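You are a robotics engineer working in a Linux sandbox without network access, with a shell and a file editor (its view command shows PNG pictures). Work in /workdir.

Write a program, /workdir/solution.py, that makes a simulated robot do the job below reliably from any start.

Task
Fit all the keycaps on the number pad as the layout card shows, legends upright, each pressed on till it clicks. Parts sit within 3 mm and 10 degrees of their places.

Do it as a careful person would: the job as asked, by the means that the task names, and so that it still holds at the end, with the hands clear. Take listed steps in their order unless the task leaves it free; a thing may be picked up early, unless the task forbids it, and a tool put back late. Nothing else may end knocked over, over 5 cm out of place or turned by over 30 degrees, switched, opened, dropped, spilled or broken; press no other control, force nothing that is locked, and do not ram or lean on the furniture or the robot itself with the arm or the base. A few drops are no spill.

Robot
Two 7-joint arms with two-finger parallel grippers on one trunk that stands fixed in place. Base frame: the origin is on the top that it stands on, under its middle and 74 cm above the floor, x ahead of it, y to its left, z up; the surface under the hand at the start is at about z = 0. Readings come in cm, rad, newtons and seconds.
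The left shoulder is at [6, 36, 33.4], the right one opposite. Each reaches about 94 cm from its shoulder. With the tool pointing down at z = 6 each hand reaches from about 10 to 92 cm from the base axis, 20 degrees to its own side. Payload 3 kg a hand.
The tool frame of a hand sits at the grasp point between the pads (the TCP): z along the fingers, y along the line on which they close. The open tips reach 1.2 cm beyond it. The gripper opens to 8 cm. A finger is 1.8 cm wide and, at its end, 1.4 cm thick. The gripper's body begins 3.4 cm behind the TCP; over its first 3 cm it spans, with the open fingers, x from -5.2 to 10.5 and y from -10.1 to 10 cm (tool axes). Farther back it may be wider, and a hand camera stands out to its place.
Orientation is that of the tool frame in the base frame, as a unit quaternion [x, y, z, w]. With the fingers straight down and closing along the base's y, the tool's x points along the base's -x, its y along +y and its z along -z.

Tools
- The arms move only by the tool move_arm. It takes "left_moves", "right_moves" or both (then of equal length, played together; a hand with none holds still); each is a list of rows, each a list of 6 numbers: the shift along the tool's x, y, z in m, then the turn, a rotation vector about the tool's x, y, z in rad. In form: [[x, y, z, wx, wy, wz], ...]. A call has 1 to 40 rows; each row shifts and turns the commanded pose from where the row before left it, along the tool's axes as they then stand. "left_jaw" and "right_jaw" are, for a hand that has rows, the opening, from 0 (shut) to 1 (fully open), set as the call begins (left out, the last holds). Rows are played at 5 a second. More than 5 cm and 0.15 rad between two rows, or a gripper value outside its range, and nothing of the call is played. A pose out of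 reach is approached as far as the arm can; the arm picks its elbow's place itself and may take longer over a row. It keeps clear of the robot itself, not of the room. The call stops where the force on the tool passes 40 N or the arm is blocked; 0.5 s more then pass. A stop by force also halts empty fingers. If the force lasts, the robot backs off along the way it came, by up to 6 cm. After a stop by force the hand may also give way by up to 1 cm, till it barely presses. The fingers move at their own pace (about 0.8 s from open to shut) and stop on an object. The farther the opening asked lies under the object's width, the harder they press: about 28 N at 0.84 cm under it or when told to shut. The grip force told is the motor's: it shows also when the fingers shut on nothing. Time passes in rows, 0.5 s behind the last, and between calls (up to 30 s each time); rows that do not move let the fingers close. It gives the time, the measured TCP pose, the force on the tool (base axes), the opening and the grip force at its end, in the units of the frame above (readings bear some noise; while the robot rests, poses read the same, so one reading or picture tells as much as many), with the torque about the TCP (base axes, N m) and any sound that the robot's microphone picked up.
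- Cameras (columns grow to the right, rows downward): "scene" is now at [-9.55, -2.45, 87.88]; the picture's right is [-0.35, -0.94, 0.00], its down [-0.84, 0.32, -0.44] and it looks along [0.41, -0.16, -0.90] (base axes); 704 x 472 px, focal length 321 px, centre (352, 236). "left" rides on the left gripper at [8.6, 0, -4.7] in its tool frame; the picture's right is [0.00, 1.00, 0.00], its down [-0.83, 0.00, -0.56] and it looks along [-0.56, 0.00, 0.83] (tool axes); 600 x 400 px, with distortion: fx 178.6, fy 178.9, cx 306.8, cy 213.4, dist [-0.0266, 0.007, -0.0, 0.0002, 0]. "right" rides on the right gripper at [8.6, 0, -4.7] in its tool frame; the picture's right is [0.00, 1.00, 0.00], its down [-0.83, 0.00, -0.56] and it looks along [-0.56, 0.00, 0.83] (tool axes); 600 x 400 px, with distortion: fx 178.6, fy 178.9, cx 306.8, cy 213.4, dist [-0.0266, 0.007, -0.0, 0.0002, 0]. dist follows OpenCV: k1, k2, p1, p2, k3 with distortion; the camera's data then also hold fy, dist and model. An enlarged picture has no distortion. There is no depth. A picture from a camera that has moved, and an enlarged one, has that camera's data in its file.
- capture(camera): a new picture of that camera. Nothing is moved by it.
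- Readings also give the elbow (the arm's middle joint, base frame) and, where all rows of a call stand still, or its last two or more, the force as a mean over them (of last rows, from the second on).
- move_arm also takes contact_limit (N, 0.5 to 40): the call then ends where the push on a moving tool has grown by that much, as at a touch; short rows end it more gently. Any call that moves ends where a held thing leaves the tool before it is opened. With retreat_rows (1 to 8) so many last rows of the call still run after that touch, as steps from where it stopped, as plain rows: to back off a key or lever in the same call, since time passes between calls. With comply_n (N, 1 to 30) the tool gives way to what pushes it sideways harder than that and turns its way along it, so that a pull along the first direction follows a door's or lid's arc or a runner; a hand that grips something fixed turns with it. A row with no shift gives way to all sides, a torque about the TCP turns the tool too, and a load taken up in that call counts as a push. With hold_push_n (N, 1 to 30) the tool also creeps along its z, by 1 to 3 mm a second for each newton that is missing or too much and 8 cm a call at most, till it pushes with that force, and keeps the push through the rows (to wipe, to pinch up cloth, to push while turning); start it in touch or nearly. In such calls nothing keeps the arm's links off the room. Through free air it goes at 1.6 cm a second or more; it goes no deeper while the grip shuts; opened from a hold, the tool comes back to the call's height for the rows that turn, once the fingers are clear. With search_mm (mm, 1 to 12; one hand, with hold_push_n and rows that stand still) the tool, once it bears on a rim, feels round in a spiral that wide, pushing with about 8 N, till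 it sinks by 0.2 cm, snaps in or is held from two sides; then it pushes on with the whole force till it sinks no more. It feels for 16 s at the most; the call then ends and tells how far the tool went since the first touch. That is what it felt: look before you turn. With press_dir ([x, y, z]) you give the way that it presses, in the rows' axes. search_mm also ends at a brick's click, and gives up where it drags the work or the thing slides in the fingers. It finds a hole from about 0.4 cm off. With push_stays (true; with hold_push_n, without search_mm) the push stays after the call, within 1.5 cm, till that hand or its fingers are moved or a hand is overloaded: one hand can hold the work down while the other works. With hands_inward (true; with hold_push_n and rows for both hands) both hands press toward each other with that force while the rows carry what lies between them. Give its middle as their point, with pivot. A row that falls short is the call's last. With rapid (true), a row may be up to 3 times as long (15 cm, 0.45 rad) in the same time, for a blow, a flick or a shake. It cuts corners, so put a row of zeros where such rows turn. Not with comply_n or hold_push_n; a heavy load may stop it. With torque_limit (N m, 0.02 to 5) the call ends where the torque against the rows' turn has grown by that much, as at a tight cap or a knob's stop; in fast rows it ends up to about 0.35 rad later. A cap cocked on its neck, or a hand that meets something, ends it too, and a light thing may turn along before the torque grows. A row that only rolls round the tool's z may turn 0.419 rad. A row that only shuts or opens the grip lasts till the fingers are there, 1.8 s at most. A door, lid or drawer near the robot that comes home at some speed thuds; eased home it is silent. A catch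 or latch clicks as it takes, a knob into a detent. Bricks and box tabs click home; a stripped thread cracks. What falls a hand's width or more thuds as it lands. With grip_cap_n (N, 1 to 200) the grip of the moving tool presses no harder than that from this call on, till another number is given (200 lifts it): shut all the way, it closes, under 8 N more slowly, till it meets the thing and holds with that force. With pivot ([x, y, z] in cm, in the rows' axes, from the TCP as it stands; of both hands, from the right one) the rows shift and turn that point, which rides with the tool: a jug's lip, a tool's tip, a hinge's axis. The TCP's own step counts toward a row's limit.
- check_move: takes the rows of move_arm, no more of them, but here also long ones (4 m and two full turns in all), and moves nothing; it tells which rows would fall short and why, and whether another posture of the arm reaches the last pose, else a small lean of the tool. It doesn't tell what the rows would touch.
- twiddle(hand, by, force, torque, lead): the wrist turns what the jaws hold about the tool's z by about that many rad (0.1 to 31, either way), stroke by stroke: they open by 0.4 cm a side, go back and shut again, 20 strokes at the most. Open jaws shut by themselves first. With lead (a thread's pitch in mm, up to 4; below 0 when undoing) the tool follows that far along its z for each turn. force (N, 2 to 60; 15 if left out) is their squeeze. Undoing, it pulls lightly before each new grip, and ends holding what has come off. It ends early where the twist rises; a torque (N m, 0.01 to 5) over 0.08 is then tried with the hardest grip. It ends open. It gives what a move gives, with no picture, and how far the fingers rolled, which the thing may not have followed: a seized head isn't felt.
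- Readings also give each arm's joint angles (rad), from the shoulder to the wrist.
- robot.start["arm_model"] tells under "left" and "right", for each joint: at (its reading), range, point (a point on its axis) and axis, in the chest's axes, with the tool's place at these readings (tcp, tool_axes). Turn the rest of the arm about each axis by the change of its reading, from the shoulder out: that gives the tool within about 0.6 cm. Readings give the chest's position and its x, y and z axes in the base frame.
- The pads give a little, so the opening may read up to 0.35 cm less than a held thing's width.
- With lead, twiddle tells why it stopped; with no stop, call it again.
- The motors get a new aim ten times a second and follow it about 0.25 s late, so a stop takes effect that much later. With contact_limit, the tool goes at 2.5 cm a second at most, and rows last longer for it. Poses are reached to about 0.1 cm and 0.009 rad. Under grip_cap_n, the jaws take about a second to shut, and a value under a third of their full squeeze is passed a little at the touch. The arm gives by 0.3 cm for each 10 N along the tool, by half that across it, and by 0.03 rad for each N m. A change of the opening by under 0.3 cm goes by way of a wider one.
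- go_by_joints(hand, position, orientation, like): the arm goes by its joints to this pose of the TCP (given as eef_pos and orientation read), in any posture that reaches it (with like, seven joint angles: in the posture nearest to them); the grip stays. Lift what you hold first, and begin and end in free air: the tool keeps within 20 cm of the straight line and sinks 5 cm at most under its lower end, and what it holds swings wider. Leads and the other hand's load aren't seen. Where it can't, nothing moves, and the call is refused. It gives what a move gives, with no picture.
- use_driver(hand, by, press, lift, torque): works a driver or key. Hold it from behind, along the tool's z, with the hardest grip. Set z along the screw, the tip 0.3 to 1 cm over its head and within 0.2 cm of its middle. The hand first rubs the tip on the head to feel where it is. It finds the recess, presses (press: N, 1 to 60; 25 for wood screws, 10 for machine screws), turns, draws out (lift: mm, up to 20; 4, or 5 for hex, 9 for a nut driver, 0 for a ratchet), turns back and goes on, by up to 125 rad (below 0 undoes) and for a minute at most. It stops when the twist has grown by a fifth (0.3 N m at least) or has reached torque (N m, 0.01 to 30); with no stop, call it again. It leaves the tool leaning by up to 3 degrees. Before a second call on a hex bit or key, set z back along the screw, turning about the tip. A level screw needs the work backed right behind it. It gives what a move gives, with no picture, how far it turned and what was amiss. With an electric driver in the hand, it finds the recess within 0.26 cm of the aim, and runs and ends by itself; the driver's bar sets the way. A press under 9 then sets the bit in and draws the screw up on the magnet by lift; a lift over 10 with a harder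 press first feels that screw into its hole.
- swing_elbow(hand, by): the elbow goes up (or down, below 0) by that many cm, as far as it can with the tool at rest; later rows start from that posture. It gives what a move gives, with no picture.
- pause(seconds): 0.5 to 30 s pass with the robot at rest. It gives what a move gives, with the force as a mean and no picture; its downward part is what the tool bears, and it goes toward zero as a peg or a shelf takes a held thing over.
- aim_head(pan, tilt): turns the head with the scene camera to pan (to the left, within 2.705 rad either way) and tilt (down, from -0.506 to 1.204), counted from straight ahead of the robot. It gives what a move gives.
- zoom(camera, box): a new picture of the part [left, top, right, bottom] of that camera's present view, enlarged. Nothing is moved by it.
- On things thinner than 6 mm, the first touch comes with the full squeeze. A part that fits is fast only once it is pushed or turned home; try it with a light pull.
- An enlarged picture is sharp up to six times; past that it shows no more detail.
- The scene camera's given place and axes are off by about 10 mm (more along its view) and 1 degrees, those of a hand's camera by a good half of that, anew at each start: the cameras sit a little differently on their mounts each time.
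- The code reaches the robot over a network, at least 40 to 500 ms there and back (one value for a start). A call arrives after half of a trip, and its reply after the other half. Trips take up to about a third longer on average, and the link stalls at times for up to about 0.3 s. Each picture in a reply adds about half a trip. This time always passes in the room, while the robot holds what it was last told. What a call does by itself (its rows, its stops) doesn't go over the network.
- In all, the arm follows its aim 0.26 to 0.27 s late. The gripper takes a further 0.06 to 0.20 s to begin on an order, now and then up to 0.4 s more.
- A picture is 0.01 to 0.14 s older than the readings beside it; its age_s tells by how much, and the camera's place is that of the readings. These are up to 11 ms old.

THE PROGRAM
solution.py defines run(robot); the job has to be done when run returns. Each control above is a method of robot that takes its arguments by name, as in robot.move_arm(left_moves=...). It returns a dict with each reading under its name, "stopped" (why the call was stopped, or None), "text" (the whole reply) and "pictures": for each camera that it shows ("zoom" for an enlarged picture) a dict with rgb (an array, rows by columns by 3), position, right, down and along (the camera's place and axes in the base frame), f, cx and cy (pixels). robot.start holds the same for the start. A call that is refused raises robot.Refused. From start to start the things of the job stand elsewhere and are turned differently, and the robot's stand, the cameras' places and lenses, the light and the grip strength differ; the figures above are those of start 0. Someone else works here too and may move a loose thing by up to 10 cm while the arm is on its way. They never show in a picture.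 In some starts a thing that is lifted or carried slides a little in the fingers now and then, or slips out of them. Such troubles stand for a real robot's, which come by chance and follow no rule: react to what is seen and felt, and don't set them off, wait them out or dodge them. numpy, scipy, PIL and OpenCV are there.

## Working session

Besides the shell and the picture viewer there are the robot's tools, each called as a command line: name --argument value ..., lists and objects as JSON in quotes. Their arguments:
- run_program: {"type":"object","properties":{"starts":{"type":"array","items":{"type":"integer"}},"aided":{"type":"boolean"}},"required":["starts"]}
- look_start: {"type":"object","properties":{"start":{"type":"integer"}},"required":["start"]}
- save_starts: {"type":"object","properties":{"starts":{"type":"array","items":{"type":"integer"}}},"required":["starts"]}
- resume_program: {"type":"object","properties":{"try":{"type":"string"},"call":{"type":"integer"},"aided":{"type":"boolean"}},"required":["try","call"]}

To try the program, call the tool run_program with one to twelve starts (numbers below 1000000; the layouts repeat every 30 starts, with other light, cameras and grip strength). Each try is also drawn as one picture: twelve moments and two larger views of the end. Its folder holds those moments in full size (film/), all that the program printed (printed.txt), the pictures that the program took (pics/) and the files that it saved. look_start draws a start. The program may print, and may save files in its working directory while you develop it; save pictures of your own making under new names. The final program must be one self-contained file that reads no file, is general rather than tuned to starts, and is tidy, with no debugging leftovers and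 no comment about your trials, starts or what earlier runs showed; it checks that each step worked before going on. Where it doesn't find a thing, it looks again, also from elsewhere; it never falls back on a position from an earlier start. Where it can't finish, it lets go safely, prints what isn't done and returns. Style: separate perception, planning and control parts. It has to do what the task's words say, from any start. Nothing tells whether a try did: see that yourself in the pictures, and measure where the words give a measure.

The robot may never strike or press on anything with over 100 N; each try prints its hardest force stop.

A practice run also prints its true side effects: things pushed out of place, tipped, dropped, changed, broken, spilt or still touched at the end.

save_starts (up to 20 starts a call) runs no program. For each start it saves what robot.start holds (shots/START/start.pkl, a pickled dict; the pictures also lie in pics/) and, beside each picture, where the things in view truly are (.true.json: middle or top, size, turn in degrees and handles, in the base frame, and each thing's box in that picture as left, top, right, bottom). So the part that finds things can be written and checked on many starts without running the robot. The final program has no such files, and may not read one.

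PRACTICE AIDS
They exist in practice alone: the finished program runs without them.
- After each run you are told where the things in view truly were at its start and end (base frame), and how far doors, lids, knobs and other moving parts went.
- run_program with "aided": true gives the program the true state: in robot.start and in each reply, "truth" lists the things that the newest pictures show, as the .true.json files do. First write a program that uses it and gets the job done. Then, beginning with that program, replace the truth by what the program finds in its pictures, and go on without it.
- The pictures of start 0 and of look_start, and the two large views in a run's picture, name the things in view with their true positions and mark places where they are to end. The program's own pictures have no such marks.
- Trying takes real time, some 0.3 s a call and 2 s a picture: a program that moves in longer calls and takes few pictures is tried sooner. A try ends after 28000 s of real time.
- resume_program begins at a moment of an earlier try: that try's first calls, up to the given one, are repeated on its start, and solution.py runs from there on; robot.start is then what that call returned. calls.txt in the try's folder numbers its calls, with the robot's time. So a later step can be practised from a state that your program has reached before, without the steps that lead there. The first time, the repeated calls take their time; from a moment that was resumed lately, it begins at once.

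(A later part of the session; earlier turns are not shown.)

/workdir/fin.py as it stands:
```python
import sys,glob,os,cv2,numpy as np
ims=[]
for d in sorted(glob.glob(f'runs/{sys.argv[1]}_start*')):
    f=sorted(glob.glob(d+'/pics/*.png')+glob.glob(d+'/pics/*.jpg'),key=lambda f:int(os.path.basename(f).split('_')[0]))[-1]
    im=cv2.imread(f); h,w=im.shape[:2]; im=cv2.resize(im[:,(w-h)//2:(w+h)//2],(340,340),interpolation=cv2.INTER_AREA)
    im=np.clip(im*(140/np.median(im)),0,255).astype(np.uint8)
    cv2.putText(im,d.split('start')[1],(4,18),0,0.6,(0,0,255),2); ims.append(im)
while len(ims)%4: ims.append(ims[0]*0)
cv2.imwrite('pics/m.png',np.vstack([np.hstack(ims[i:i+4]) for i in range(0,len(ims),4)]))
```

View /workdir/runs/053_start6023/film.png

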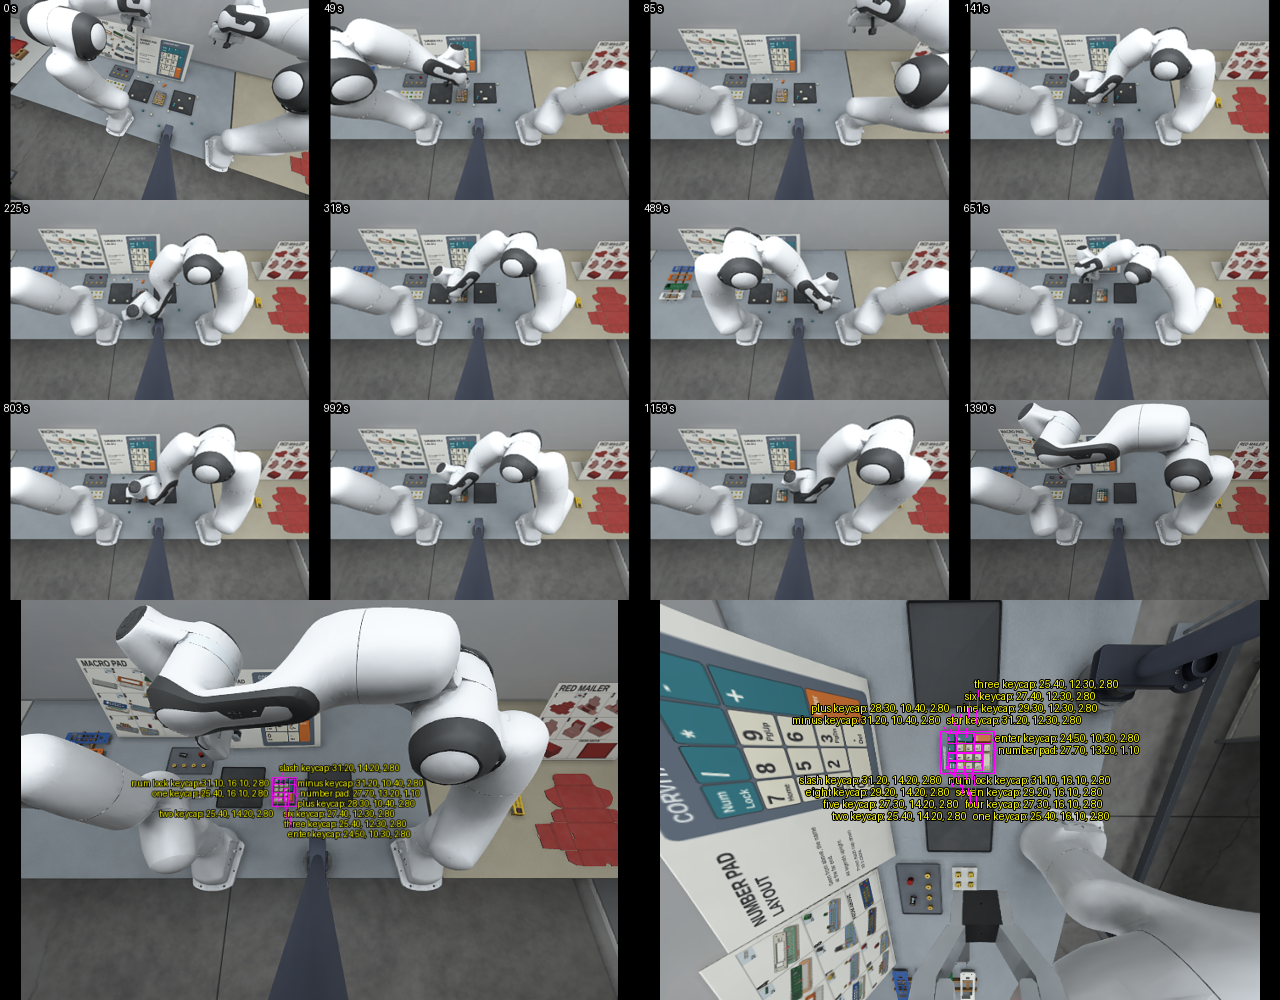

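run_program --starts '[6024,6025,6026,6027,6028,6029,300000,300001,300002,300004,300006,300007]'

```text
start 6024: the program ran to its end; ended at 1178 s after 758 calls; force stops 0; side effects: none; picture: runs/054_start6024/film.png
truly, at the start (base frame, cm): number pad middle [27.8, 3.5, 1.1], turned -90.0 degrees; slash keycap middle [41.5, 16.7, 0.6], turned 93.0 degrees; eight keycap middle [42.7, 2.1, 0.6], turned -15.0 degrees; nine keycap middle [21.5, 20.4, 1.0], turned 80.0 degrees; plus keycap middle [12.0, -15.4, 0.6], turned 67.0 degrees; four keycap middle [37.9, 1.0, 0.6], turned 80.0 degrees; five keycap middle [13.5, -3.1, 0.6], turned 91.0 degrees; six keycap middle [39.1, 22.2, 0.6], turned 166.0 degrees; one keycap middle [11.4, 13.5, 0.6], turned -139.0 degrees; two keycap middle [42.8, -16.1, 0.6], turned -43.0 degrees; three keycap middle [42.2, 28.2, 0.6], turned 71.0 degrees; enter keycap middle [9.1, 25.1, 0.6], turned 88.0 degrees; zero keycap middle [24.5, -13.4, 1.0], turned -87.0 degrees; layout card middle [58.7, -2.3, 13.3], turned -81.0 degrees; knurled knob middle [44.2, 39.0, 1.2], turned -90.0 degrees; thumb nut middle [39.0, 37.0, 1.0], turned -15.0 degrees
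truly, at the end (base frame, cm): number pad middle [27.8, 3.5, 1.1], turned -90.0 degrees; num lock keycap middle [31.2, 6.4, 2.8], turned -90.0 degrees; slash keycap middle [31.2, 4.5, 2.8], turned -93.0 degrees; star keycap middle [31.2, 2.6, 2.8], turned -90.0 degrees; minus keycap middle [31.2, 0.7, 2.8], turned -90.0 degrees; seven keycap middle [29.3, 6.4, 2.8], turned -91.0 degrees; eight keycap middle [29.3, 4.5, 2.8], turned -90.0 degrees; nine keycap middle [29.3, 2.6, 2.8], turned -90.0 degrees; plus keycap middle [28.4, 0.7, 2.8], turned -90.0 degrees; four keycap middle [27.4, 6.4, 2.8], turned -91.0 degrees; five keycap middle [27.4, 4.5, 2.8], turned -90.0 degrees; six keycap middle [27.4, 2.6, 2.8], turned -90.0 degrees; one keycap middle [25.5, 6.4, 2.8], turned -91.0 degrees; two keycap middle [25.5, 4.5, 2.8], turned -91.0 degrees; three keycap middle [25.5, 2.6, 2.8], turned -90.0 degrees; enter keycap middle [24.6, 0.7, 2.8], turned -88.0 degrees
truly, parts that move: stem slides from 0 (shut) to 4 (open) mm: -0 at the start, -0 to 1.9 on the way, -0 at the end
Setback: the cap is not where it was seen.
Setback: the cap does not lie right on its stem.
All the caps are fitted.

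start 6025: the program ran to its end; ended at 1284 s after 736 calls; force stops 0; side effects: none; picture: runs/054_start6025/film.png
truly, at the start (base frame, cm): number pad middle [15.5, -1.9, 1.1], turned -90.0 degrees; num lock keycap middle [26.7, 12.6, 1.0], turned 171.0 degrees; slash keycap middle [37.0, 21.3, 1.0], turned -139.0 degrees; star keycap middle [30.6, -0.7, 0.6], turned -120.0 degrees; minus keycap middle [46.3, -27.9, 0.6], turned -158.0 degrees; seven keycap middle [33.8, -25.2, 1.0], turned -176.0 degrees; eight keycap middle [35.6, -6.2, 0.6], turned 95.0 degrees; nine keycap middle [34.6, 16.5, 1.0], turned 34.0 degrees; plus keycap middle [6.7, -22.1, 0.6], turned 108.0 degrees; four keycap middle [24.6, -32.3, 0.6], turned -100.0 degrees; five keycap middle [12.7, -15.3, 0.6], turned 98.0 degrees; six keycap middle [14.9, 11.3, 0.6], turned 48.0 degrees; one keycap middle [22.0, 27.5, 0.6], turned 176.0 degrees; two keycap middle [30.8, -14.7, 1.0], turned 171.0 degrees; three keycap middle [25.0, 1.0, 0.6], turned -137.0 degrees; enter keycap middle [10.5, 19.5, 0.6], turned -151.0 degrees
truly, at the end (base frame, cm): number pad middle [15.5, -1.9, 1.1], turned -90.0 degrees; num lock keycap middle [18.9, 1.0, 2.8], turned -91.0 degrees; slash keycap middle [18.9, -0.9, 2.8], turned -89.0 degrees; star keycap middle [18.9, -2.8, 2.8], turned -91.0 degrees; minus keycap middle [18.9, -4.8, 2.8], turned -91.0 degrees; seven keycap middle [17.0, 1.0, 2.8], turned -90.0 degrees; eight keycap middle [17.0, -1.0, 2.8], turned -90.0 degrees; nine keycap middle [17.0, -2.9, 2.8], turned -91.0 degrees; plus keycap middle [16.1, -4.8, 2.8], turned -90.0 degrees; four keycap middle [15.1, 0.9, 2.8], turned -90.0 degrees; five keycap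 middle [15.1, -1.0, 2.8], turned -90.0 degrees; six keycap middle [15.1, -2.9, 2.8], turned -90.0 degrees; one keycap middle [13.2, 0.9, 2.8], turned -90.0 degrees; two keycap middle [13.2, -1.0, 2.8], turned -91.0 degrees; three keycap middle [13.2, -2.9, 2.8], turned -90.0 degrees; enter keycap middle [12.2, -4.8, 2.8], turned -91.0 degrees
Setback: the hand was stopped at fine work.
Setback: the cap is not where it was seen.
All the caps are fitted.

start 6026: the program ran to its end; ended at 1209 s after 732 calls; force stops 0; side effects: none; picture: runs/054_start6026/film.png
truly, at the start (base frame, cm): number pad middle [17.1, 4.5, 1.1], turned 77.0 degrees; num lock keycap middle [39.8, 0.4, 0.6], turned 77.0 degrees; slash keycap middle [29.3, 18.8, 1.0], turned -119.0 degrees; star keycap middle [33.4, -12.1, 1.0], turned -113.0 degrees; minus keycap middle [26.1, -28.9, 0.6], turned -92.0 degrees; seven keycap middle [34.1, -19.0, 1.0], turned -173.0 degrees; eight keycap middle [28.2, -1.8, 0.6], turned -157.0 degrees; nine keycap middle [31.1, 8.4, 0.6], turned 35.0 degrees; plus keycap middle [8.5, -7.0, 0.6], turned -78.0 degrees; four keycap middle [32.9, 4.5, 0.6], turned 3.0 degrees; five keycap middle [17.5, 25.6, 0.6], turned 94.0 degrees; six keycap middle [20.7, 37.9, 0.6], turned 148.0 degrees; one keycap middle [25.8, 24.3, 1.0], turned 155.0 degrees; two keycap middle [44.5, 0.7, 0.6], turned -101.0 degrees; three keycap middle [42.4, 5.5, 0.6], turned -23.0 degrees; enter keycap middle [52.1, 26.6, 0.6], turned -169.0 degrees
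truly, at the end (base frame, cm): number pad middle [17.1, 4.5, 1.1], turned 77.0 degrees; num lock keycap middle [13.1, 2.4, 2.8], turned 77.0 degrees; slash keycap middle [13.6, 4.3, 2.8], turned 77.0 degrees; star keycap middle [14.0, 6.1, 2.8], turned 77.0 degrees; minus keycap middle [14.4, 8.0, 2.8], turned 78.0 degrees; seven keycap middle [15.0, 2.0, 2.8], turned 77.0 degrees; eight keycap middle [15.4, 3.9, 2.8], turned 77.0 degrees; nine keycap middle [15.8, 5.7, 2.8], turned 77.0 degrees; plus keycap middle [17.2, 7.4, 2.8], turned 76.0 degrees; four keycap middle [16.8, 1.6, 2.8], turned 77.0 degrees; five keycap middle [17.3, 3.4, 2.8], turned 77.0 degrees; six keycap middle [17.7, 5.3, 2.8], turned 77.0 degrees; one keycap middle [18.7, 1.2, 2.8], turned 77.0 degrees; two keycap middle [19.1, 3.0, 2.8], turned 77.0 degrees; three keycap middle [19.5, 4.9, 2.8], turned 76.0 degrees; enter keycap middle [20.9, 6.5, 2.8], turned 78.0 degrees
All the caps are fitted.

start 6027: the program ran to its end; ended at 979 s after 668 calls; force stops 0; side effects: none; picture: runs/054_start6027/film.png
truly, at the start (base frame, cm): number pad middle [27.8, -6.5, 1.1], turned -90.0 degrees; num lock keycap middle [40.5, 19.7, 0.6], turned 27.0 degrees; slash keycap middle [33.8, 8.2, 1.0], turned 79.0 degrees; star keycap middle [39.3, -10.2, 0.6], turned -88.0 degrees; minus keycap middle [8.4, -19.2, 0.6], turned 165.0 degrees; seven keycap middle [34.6, -28.4, 1.0], turned -173.0 degrees; eight keycap middle [16.9, 4.9, 0.6], turned -56.0 degrees; nine keycap middle [17.9, -16.6, 0.6], turned 79.0 degrees; plus keycap middle [27.6, -39.2, 0.6], turned -61.0 degrees; four keycap middle [7.8, -24.9, 0.6], turned -94.0 degrees; five keycap middle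 [18.7, -7.2, 0.6], turned -122.0 degrees; six keycap middle [31.1, 16.0, 1.0], turned -2.0 degrees; one keycap middle [36.3, -5.8, 0.6], turned 107.0 degrees; two keycap middle [36.4, -1.6, 0.6], turned 166.0 degrees; three keycap middle [42.4, 4.4, 0.6], turned 43.0 degrees; enter keycap middle [5.9, 7.2, 0.6], turned -54.0 degrees
truly, at the end (base frame, cm): number pad middle [27.8, -6.4, 1.1], turned -90.0 degrees; num lock keycap middle [31.2, -3.6, 2.8], turned -90.0 degrees; slash keycap middle [31.2, -5.5, 2.8], turned -90.0 degrees; star keycap middle [31.2, -7.4, 2.8], turned -90.0 degrees; minus keycap middle [31.2, -9.3, 2.8], turned -90.0 degrees; seven keycap middle [29.3, -3.6, 2.8], turned -90.0 degrees; eight keycap middle [29.3, -5.5, 2.8], turned -90.0 degrees; nine keycap middle [29.3, -7.4, 2.8], turned -93.0 degrees; plus keycap middle [28.4, -9.3, 2.8], turned -90.0 degrees; four keycap middle [27.4, -3.6, 2.8], turned -90.0 degrees; five keycap middle [27.4, -5.5, 2.8], turned -91.0 degrees; six keycap middle [27.4, -7.4, 2.8], turned -90.0 degrees; one keycap middle [25.5, -3.6, 2.8], turned -91.0 degrees; two keycap middle [25.5, -5.5, 2.8], turned -89.0 degrees; three keycap middle [25.5, -7.4, 2.8], turned -90.0 degrees; enter keycap middle [24.6, -9.3, 2.8], turned -90.0 degrees
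Setback: the cap is not where it was seen.
All the caps are fitted.

start 6028: the program ran to its end; ended at 1055 s after 665 calls; force stops 0; side effects: none; picture: runs/054_start6028/film.png
truly, at the start (base frame, cm): number pad middle [15.6, 3.1, 1.1], turned -77.0 degrees; num lock keycap middle [36.8, 23.7, 1.0], turned -3.0 degrees; slash keycap middle [32.1, 31.7, 0.6], turned 163.0 degrees; star keycap middle [17.0, -13.5, 0.6], turned -138.0 degrees; minus keycap middle [31.2, 2.0, 0.6], turned 167.0 degrees; seven keycap middle [34.6, -18.4, 1.0], turned -173.0 degrees; eight keycap middle [32.6, -28.8, 0.6], turned 15.0 degrees; nine keycap middle [19.4, 28.1, 0.6], turned -115.0 degrees; plus keycap middle [27.0, -21.0, 1.0], turned -86.0 degrees; four keycap middle [28.5, -26.2, 0.6], turned 1.0 degrees; five keycap middle [27.5, 7.3, 0.6], turned 140.0 degrees; six keycap middle [42.7, 25.7, 0.6], turned -64.0 degrees; one keycap middle [12.2, 22.8, 0.6], turned 101.0 degrees; two keycap middle [29.4, -13.1, 1.0], turned -120.0 degrees; three keycap middle [36.5, 6.1, 0.6], turned 114.0 degrees; enter keycap middle [23.8, 26.1, 1.0], turned 163.0 degrees
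truly, at the end (base frame, cm): number pad middle [15.6, 3.1, 1.1], turned -77.0 degrees; num lock keycap middle [18.3, 6.7, 2.8], turned -74.0 degrees; slash keycap middle [18.7, 4.8, 2.8], turned -78.0 degrees; star keycap middle [19.1, 3.0, 2.8], turned -77.0 degrees; minus keycap middle [19.5, 1.1, 2.8], turned -77.0 degrees; seven keycap middle [16.4, 6.3, 2.8], turned -77.0 degrees; eight keycap middle [16.8, 4.4, 2.8], turned -76.0 degrees; nine keycap middle [17.3, 2.5, 2.8], turned -77.0 degrees; plus keycap middle [16.8, 0.5, 2.8], turned -78.0 degrees; four keycap middle [14.6, 5.8, 2.8], turned -77.0 degrees; five keycap middle [15.0, 4.0, 2.8], turned -77.0 degrees; six keycap middle [15.4, 2.1, 2.8], turned -77.0 degrees; one keycap middle [12.7, 5.4, 2.8], turned -78.0 degrees; two keycap middle [13.1, 3.6, 2.8], turned -78.0 degrees; three keycap middle [13.6, 1.7, 2.8], turned -77.0 degrees; enter keycap middle [13.0, -0.4, 2.8], turned -79.0 degrees
Setback: the right arm was stopped in row 9 (right hand): the held thing left the tool.
All the caps are fitted.

start 6029: the program ran to its end; ended at 1021 s after 733 calls; force stops 0; side effects: none; picture: runs/054_start6029/film.png
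truly, at the start (base frame, cm): number pad middle [27.8, 3.5, 1.1], turned -90.0 degrees; num lock keycap middle [37.3, 0.4, 0.6], turned -119.0 degrees; slash keycap middle [41.7, 25.1, 0.6], turned -13.0 degrees; star keycap middle [43.3, -16.0, 0.6], turned -36.0 degrees; minus keycap middle [21.4, -28.1, 0.6], turned 148.0 degrees; seven keycap middle [34.6, -18.4, 1.0], turned -173.0 degrees; eight keycap middle [14.4, 10.5, 0.6], turned 166.0 degrees; nine keycap middle [29.3, 33.0, 0.6], turned 59.0 degrees; plus keycap middle [46.4, -27.2, 0.6], turned -105.0 degrees; four keycap middle [37.2, -12.4, 1.0], turned -31.0 degrees; five keycap middle [28.0, 13.4, 1.0], turned 166.0 degrees; six keycap middle [40.8, 7.8, 0.6], turned -156.0 degrees; one keycap middle [9.2, 14.4, 0.6], turned -81.0 degrees; two keycap middle [26.8, -25.8, 0.6], turned 0.0 degrees; three keycap middle [28.9, 21.2, 1.0], turned -62.0 degrees; enter keycap middle [23.0, 17.9, 1.0], turned -89.0 degrees
truly, at the end (base frame, cm): number pad middle [27.8, 3.5, 1.1], turned -90.0 degrees; num lock keycap middle [31.2, 6.3, 2.8], turned -90.0 degrees; slash keycap middle [31.2, 4.4, 2.8], turned -90.0 degrees; star keycap middle [31.2, 2.5, 2.8], turned -91.0 degrees; minus keycap middle [31.2, 0.6, 2.8], turned -89.0 degrees; seven keycap middle [29.3, 6.3, 2.8], turned -90.0 degrees; eight keycap middle [29.3, 4.4, 2.8], turned -89.0 degrees; nine keycap middle [29.3, 2.5, 2.8], turned -88.0 degrees; plus keycap middle [28.4, 0.6, 2.8], turned -92.0 degrees; four keycap middle [27.4, 6.3, 2.8], turned -89.0 degrees; five keycap middle [27.4, 4.4, 2.8], turned -88.0 degrees; six keycap middle [27.4, 2.5, 2.8], turned -90.0 degrees; one keycap middle [25.5, 6.3, 2.8], turned -92.0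 degrees; two keycap middle [25.5, 4.4, 2.8], turned -88.0 degrees; three keycap middle [25.5, 2.5, 2.8], turned -90.0 degrees; enter keycap middle [24.6, 0.6, 2.8], turned -89.0 degrees
Setback: the cap is not where it was seen.
Setback: the left arm was stopped in row 9 (left hand): the held thing left the tool.
All the caps are fitted.

start 300000: the program ran to its end; ended at 1363 s after 737 calls; force stops 0; side effects: none; picture: runs/054_start300000/film.png
truly, at the start (base frame, cm): number pad middle [18.2, -5.4, 1.1], turned 97.0 degrees; num lock keycap middle [34.9, -8.4, 0.6], turned 173.0 degrees; slash keycap middle [41.2, -10.5, 0.6], turned 34.0 degrees; star keycap middle [33.6, -38.4, 0.6], turned -164.0 degrees; minus keycap middle [8.9, -18.8, 0.6], turned -54.0 degrees; seven keycap middle [33.7, -27.3, 1.0], turned -173.0 degrees; eight keycap middle [6.2, -6.5, 0.6], turned -139.0 degrees; nine keycap middle [24.9, 5.9, 1.0], turned -77.0 degrees; plus keycap middle [30.0, -17.0, 1.0], turned 32.0 degrees; four keycap middle [42.6, -17.9, 0.6], turned -168.0 degrees; five keycap middle [28.9, -7.1, 0.6], turned -94.0 degrees; six keycap middle [19.4, 3.5, 0.6], turned 23.0 degrees; one keycap middle [7.8, 6.3, 0.6], turned 149.0 degrees; two keycap middle [11.6, 5.6, 0.6], turned -12.0 degrees; three keycap middle [36.8, 11.3, 1.0], turned 23.0 degrees; enter keycap middle [50.7, 13.8, 0.6], turned -107.0 degrees
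truly, at the end (base frame, cm): number pad middle [18.1, -5.4, 1.1], turned 97.0 degrees; num lock keycap middle [15.1, -8.7, 2.8], turned 100.0 degrees; slash keycap middle [14.9, -6.8, 2.8], turned 96.0 degrees; star keycap middle [14.6, -4.9, 2.8], turned 94.0 degrees; minus keycap middle [14.4, -3.0, 2.8], turned 97.0 degrees; seven keycap middle [17.0, -8.5, 2.8], turned 95.0 degrees; eight keycap middle [16.8, -6.6, 2.8], turned 98.0 degrees; nine keycap middle [16.5, -4.7, 2.8], turned 97.0 degrees; plus keycap middle [17.2, -2.7, 2.8], turned 97.0 degrees; four keycap middle [18.9, -8.2, 2.8], turned 97.0 degrees; five keycap middle [18.7, -6.3, 2.8], turned 95.0 degrees; six keycap middle [18.4, -4.4, 2.8], turned 97.0 degrees; one keycap middle [20.8, -8.0, 2.8], turned 98.0 degrees; two keycap middle [20.5, -6.1, 2.8], turned 97.0 degrees; three keycap middle [20.3, -4.2, 2.8], turned 96.0 degrees; enter keycap middle [21.0, -2.2, 2.8], turned 97.0 degrees
All the caps are fitted.

start 300001: the program ran to its end; ended at 1029 s after 681 calls; force stops 0; side effects: none; picture: runs/054_start300001/film.png
truly, at the start (base frame, cm): number pad middle [27.8, 3.5, 1.1], turned -90.0 degrees; num lock keycap middle [16.2, 23.0, 0.6], turned -180.0 degrees; slash keycap middle [11.3, 6.8, 0.6], turned -29.0 degrees; star keycap middle [42.4, -7.9, 0.6], turned 83.0 degrees; minus keycap middle [38.9, -0.9, 0.6], turned 103.0 degrees; seven keycap middle [32.1, -19.5, 1.0], turned 179.0 degrees; eight keycap middle [43.0, 12.8, 0.6], turned 95.0 degrees; nine keycap middle [33.4, 12.6, 1.0], turned -59.0 degrees; plus keycap middle [32.6, -9.1, 1.0], turned -85.0 degrees; four keycap middle [35.0, -30.5, 0.6], turned -173.0 degrees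; five keycap middle [15.6, 12.4, 0.6], turned -148.0 degrees; six keycap middle [38.3, 6.9, 0.6], turned -85.0 degrees; one keycap middle [7.6, 13.8, 0.6], turned -14.0 degrees; two keycap middle [14.8, -3.8, 0.6], turned -56.0 degrees; three keycap middle [43.9, 26.3, 0.6], turned 169.0 degrees; enter keycap middle [35.6, 17.1, 1.0], turned 110.0 degrees
truly, at the end (base frame, cm): number pad middle [27.8, 3.5, 1.1], turned -90.0 degrees; num lock keycap middle [31.2, 6.3, 2.8], turned -90.0 degrees; slash keycap middle [31.2, 4.4, 2.8], turned -90.0 degrees; star keycap middle [31.2, 2.5, 2.8], turned -93.0 degrees; minus keycap middle [31.2, 0.6, 2.8], turned -90.0 degrees; seven keycap middle [29.3, 6.3, 2.8], turned -90.0 degrees; eight keycap middle [29.3, 4.4, 2.8], turned -91.0 degrees; nine keycap middle [29.3, 2.5, 2.8], turned -90.0 degrees; plus keycap middle [28.3, 0.6, 2.8], turned -90.0 degrees; four keycap middle [27.4, 6.3, 2.8], turned -94.0 degrees; five keycap middle [27.4, 4.4, 2.8], turned -91.0 degrees; six keycap middle [27.4, 2.5, 2.8], turned -88.0 degrees; one keycap middle [25.5, 6.3, 2.8], turned -90.0 degrees; two keycap middle [25.5, 4.4, 2.8], turned -89.0 degrees; three keycap middle [25.5, 2.5, 2.8], turned -91.0 degrees; enter keycap middle [24.5, 0.6, 2.8], turned -92.0 degrees
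All the caps are fitted.

start 300002: the program ran to its end; ended at 897 s after 534 calls; force stops 0; side effects: none; picture: runs/054_start300002/film.png
truly, at the start (base frame, cm): number pad middle [27.8, 3.5, 1.1], turned -90.0 degrees; num lock keycap middle [32.6, 26.8, 1.0], turned -146.0 degrees; slash keycap middle [29.4, 12.1, 0.6], turned -71.0 degrees; star keycap middle [17.8, 5.5, 0.6], turned 116.0 degrees; minus keycap middle [44.2, -28.0, 0.6], turned 104.0 degrees; seven keycap middle [34.6, -18.4, 1.0], turned -173.0 degrees; eight keycap middle [11.6, 15.2, 0.6], turned -35.0 degrees; nine keycap middle [41.0, 9.2, 0.6], turned 139.0 degrees; plus keycap middle [29.5, -9.6, 1.0], turned -96.0 degrees; four keycap middle [41.8, -6.2, 0.6], turned 135.0 degrees; five keycap middle [24.7, 28.0, 1.0], turned 32.0 degrees; six keycap middle [18.0, 0.6, 0.6], turned 92.0 degrees; one keycap middle [44.3, 28.2, 0.6], turned 116.0 degrees; two keycap middle [30.8, -20.0, 1.0], turned 107.0 degrees; three keycap middle [40.6, -1.4, 0.6], turned -123.0 degrees; enter keycap middle [43.1, 3.6, 0.6], turned -40.0 degrees
truly, at the end (base frame, cm): number pad middle [27.8, 3.5, 1.1], turned -90.0 degrees; num lock keycap middle [31.2, 6.4, 2.8], turned -90.0 degrees; slash keycap middle [31.2, 4.5, 2.8], turned -92.0 degrees; star keycap middle [31.2, 2.6, 2.8], turned -90.0 degrees; minus keycap middle [31.2, 0.6, 2.8], turned -89.0 degrees; seven keycap middle [29.3, 6.4, 2.8], turned -89.0 degrees; eight keycap middle [29.3, 4.4, 2.8], turned -89.0 degrees; nine keycap middle [29.3, 2.5, 2.8], turned -90.0 degrees; plus keycap middle [28.4, 0.6, 2.8], turned -90.0 degrees; four keycap middle [27.4, 6.3, 2.8], turned -90.0 degrees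; five keycap middle [27.4, 4.4, 2.8], turned -90.0 degrees; six keycap middle [27.4, 2.5, 2.8], turned -90.0 degrees; one keycap middle [25.5, 6.3, 2.8], turned -88.0 degrees; two keycap middle [25.5, 4.4, 2.8], turned -91.0 degrees; three keycap middle [25.5, 2.5, 2.8], turned -89.0 degrees; enter keycap middle [24.5, 0.6, 2.8], turned -88.0 degrees
All the caps are fitted.

start 300004: the program ran to its end; ended at 1076 s after 688 calls; force stops 0; side effects: none; picture: runs/054_start300004/film.png
truly, at the start (base frame, cm): number pad middle [27.8, 3.5, 1.1], turned -90.0 degrees; slash keycap middle [16.7, 8.7, 0.6], turned -61.0 degrees; star keycap middle [8.6, -4.6, 0.6], turned -140.0 degrees; minus keycap middle [15.0, -25.3, 0.6], turned 14.0 degrees; seven keycap middle [34.6, -18.4, 1.0], turned -173.0 degrees; eight keycap middle [13.4, -13.8, 0.6], turned 106.0 degrees; plus keycap middle [40.6, -14.0, 0.6], turned 32.0 degrees; five keycap middle [9.3, 14.9, 0.6], turned -48.0 degrees; six keycap middle [35.7, 37.5, 0.6], turned -7.0 degrees; two keycap middle [15.9, 4.1, 0.6], turned 131.0 degrees; three keycap middle [10.2, 22.1, 0.6], turned -55.0 degrees; enter keycap middle [40.8, 27.9, 0.6], turned 135.0 degrees; zero keycap middle [24.5, -13.4, 1.0], turned -87.0 degrees; dot keycap middle [39.7, 5.0, 0.6], turned -90.0 degrees; layout card middle [55.3, 8.1, 13.3], turned -86.0 degrees; cap tray middle [29.8, 20.5, 0.5], turned -90.0 degrees
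truly, at the end (base frame, cm): number pad middle [27.8, 3.6, 1.1], turned -90.0 degrees; num lock keycap middle [31.2, 6.5, 2.8], turned -93.0 degrees; slash keycap middle [31.2, 4.6, 2.8], turned -89.0 degrees; star keycap middle [31.2, 2.7, 2.8], turned -88.0 degrees; minus keycap middle [31.2, 0.8, 2.8], turned -93.0 degrees; seven keycap middle [29.3, 6.5, 2.8], turned -91.0 degrees; eight keycap middle [29.3, 4.6, 2.8], turned -90.0 degrees; nine keycap middle [29.3, 2.6, 2.8], turned -90.0 degrees; plus keycap middle [28.4, 0.7, 2.8], turned -91.0 degrees; four keycap middle [27.4, 6.4, 2.8], turned -91.0 degrees; five keycap middle [27.4, 4.5, 2.8], turned -89.0 degrees; six keycap middle [27.4, 2.6, 2.8], turned -89.0 degrees; one keycap middle [25.5, 6.4, 2.8], turned -90.0 degrees; two keycap middle [25.5, 4.5, 2.8], turned -89.0 degrees; three keycap middle [25.5, 2.6, 2.8], turned -93.0 degrees; enter keycap middle [24.6, 0.7, 2.8], turned -89.0 degrees
truly, parts that move: stem slides from 0 (shut) to 4 (open) mm: -0 at the start, -0 to 1 on the way, -0 at the end
All the caps are fitted.

start 300006: the program ran to its end; ended at 1091 s after 806 calls; force stops 0; side effects: none; picture: runs/054_start300006/film.png
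truly, at the start (base frame, cm): number pad middle [27.8, 13.5, 1.1], turned -90.0 degrees; num lock keycap middle [42.9, 12.7, 0.6], turned -111.0 degrees; slash keycap middle [10.4, 14.9, 0.6], turned 10.0 degrees; star keycap middle [37.5, 9.8, 0.6], turned -115.0 degrees; minus keycap middle [7.4, 8.2, 0.6], turned 91.0 degrees; seven keycap middle [34.6, -8.4, 1.0], turned -173.0 degrees; eight keycap middle [11.6, 0.9, 0.6], turned -155.0 degrees; nine keycap middle [38.5, 14.3, 0.6], turned -25.0 degrees; plus keycap middle [36.3, -15.5, 0.6], turned -98.0 degrees; four keycap middle [28.7, -10.6, 1.0], turned -25.0 degrees; five keycap middle [33.9, 36.9, 1.0], turned -73.0 degrees; six keycap middle [30.3, 42.5, 0.6], turned -149.0 degrees; one keycap middle [43.0, 22.2, 0.6], turned -146.0 degrees; two keycap middle [16.7, 4.2, 0.6], turned 163.0 degrees; three keycap middle [27.4, 30.7, 1.0], turned -178.0 degrees; enter keycap middle [29.8, 23.8, 1.0], turned -135.0 degrees
truly, at the end (base frame, cm): number pad middle [27.8, 13.5, 1.1], turned -91.0 degrees; num lock keycap middle [31.3, 16.3, 2.8], turned -91.0 degrees; slash keycap middle [31.2, 14.4, 2.8], turned -89.0 degrees; star keycap middle [31.2, 12.5, 2.8], turned -91.0 degrees; minus keycap middle [31.2, 10.6, 2.8], turned -91.0 degrees; seven keycap middle [29.4, 16.4, 2.8], turned -92.0 degrees; eight keycap middle [29.3, 14.5, 2.8], turned -91.0 degrees; nine keycap middle [29.3, 12.6, 2.8], turned -91.0 degrees; plus keycap middle [28.3, 10.7, 2.8], turned -93.0 degrees; four keycap middle [27.5, 16.4, 2.8], turned -93.0 degrees; five keycap middle [27.4, 14.5, 2.8], turned -93.0 degrees; six keycap middle [27.4, 12.6, 2.8], turned -91.0 degrees; one keycap middle [25.6, 16.4, 2.8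], turned -91.0 degrees; two keycap middle [25.5, 14.5, 2.8], turned -90.0 degrees; three keycap middle [25.5, 12.6, 2.8], turned -91.0 degrees; enter keycap middle [24.5, 10.7, 2.8], turned -91.0 degrees
Setback: the cap is not where it was seen.
Setback: something lies in the way on the pad.
Setback: something lies in the way on the pad.
All the caps are fitted.

start 300007: the program ran to its end; ended at 1113 s after 776 calls; force stops 0; side effects: none; picture: runs/054_start300007/film.png
truly, at the start (base frame, cm): number pad middle [23.0, 2.9, 1.1], turned -95.0 degrees; num lock keycap middle [6.1, 11.6, 0.6], turned 6.0 degrees; slash keycap middle [35.7, 3.9, 0.6], turned -154.0 degrees; minus keycap middle [33.6, -0.4, 0.6], turned 158.0 degrees; seven keycap middle [34.6, -18.4, 1.0], turned -173.0 degrees; eight keycap middle [31.2, -6.8, 1.0], turned -141.0 degrees; nine keycap middle [36.5, 25.8, 1.0], turned 97.0 degrees; plus keycap middle [41.5, -17.6, 0.6], turned -177.0 degrees; four keycap middle [7.1, -9.0, 0.6], turned 9.0 degrees; five keycap middle [40.1, -0.5, 0.6], turned 80.0 degrees; six keycap middle [21.9, 34.2, 0.6], turned 43.0 degrees; one keycap middle [41.5, 22.9, 0.6], turned 83.0 degrees; two keycap middle [22.7, -32.1, 0.6], turned 161.0 degrees; three keycap middle [10.6, 3.2, 0.6], turned 159.0 degrees; enter keycap middle [44.7, 9.7, 0.6], turned 165.0 degrees; zero keycap middle [24.5, -13.4, 1.0], turned -87.0 degrees
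truly, at the end (base frame, cm): number pad middle [23.0, 2.9, 1.1], turned -96.0 degrees; num lock keycap middle [26.7, 5.4, 2.8], turned -96.0 degrees; slash keycap middle [26.5, 3.5, 2.8], turned -98.0 degrees; star keycap middle [26.3, 1.6, 2.8], turned -97.0 degrees; minus keycap middle [26.1, -0.3, 2.8], turned -96.0 degrees; seven keycap middle [24.8, 5.6, 2.8], turned -95.0 degrees; eight keycap middle [24.6, 3.7, 2.8], turned -96.0 degrees; nine keycap middle [24.4, 1.8, 2.8], turned -95.0 degrees; plus keycap middle [23.3, 0.0, 2.8], turned -98.0 degrees; four keycap middle [22.9, 5.8, 2.8], turned -96.0 degrees; five keycap middle [22.7, 3.9, 2.8], turned -95.0 degrees; six keycap middle [22.5, 2.0, 2.8], turned -95.0 degrees; one keycap middle [21.0, 6.0, 2.8], turned -95.0 degrees; two keycap middle [20.8, 4.1, 2.8], turned -93.0 degrees; three keycap middle [20.6, 2.2, 2.8], turned -96.0 degrees; enter keycap middle [19.5, 0.4, 2.8], turned -96.0 degrees
Setback: the cap is not where it was seen.
Setback: the right arm was stopped in row 12 (right hand): the held thing left the tool.
Setback: the left arm was stopped in row 16 (left hand): the held thing left the tool.
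Setback: the left arm was stopped in row 17 (left hand): the held thing left the tool.
All the caps are fitted.
```

```bash
cd /workdir; python3 fin.py 054; cp pics/m.png pics/fin054.png
```

```text
(no output)
```

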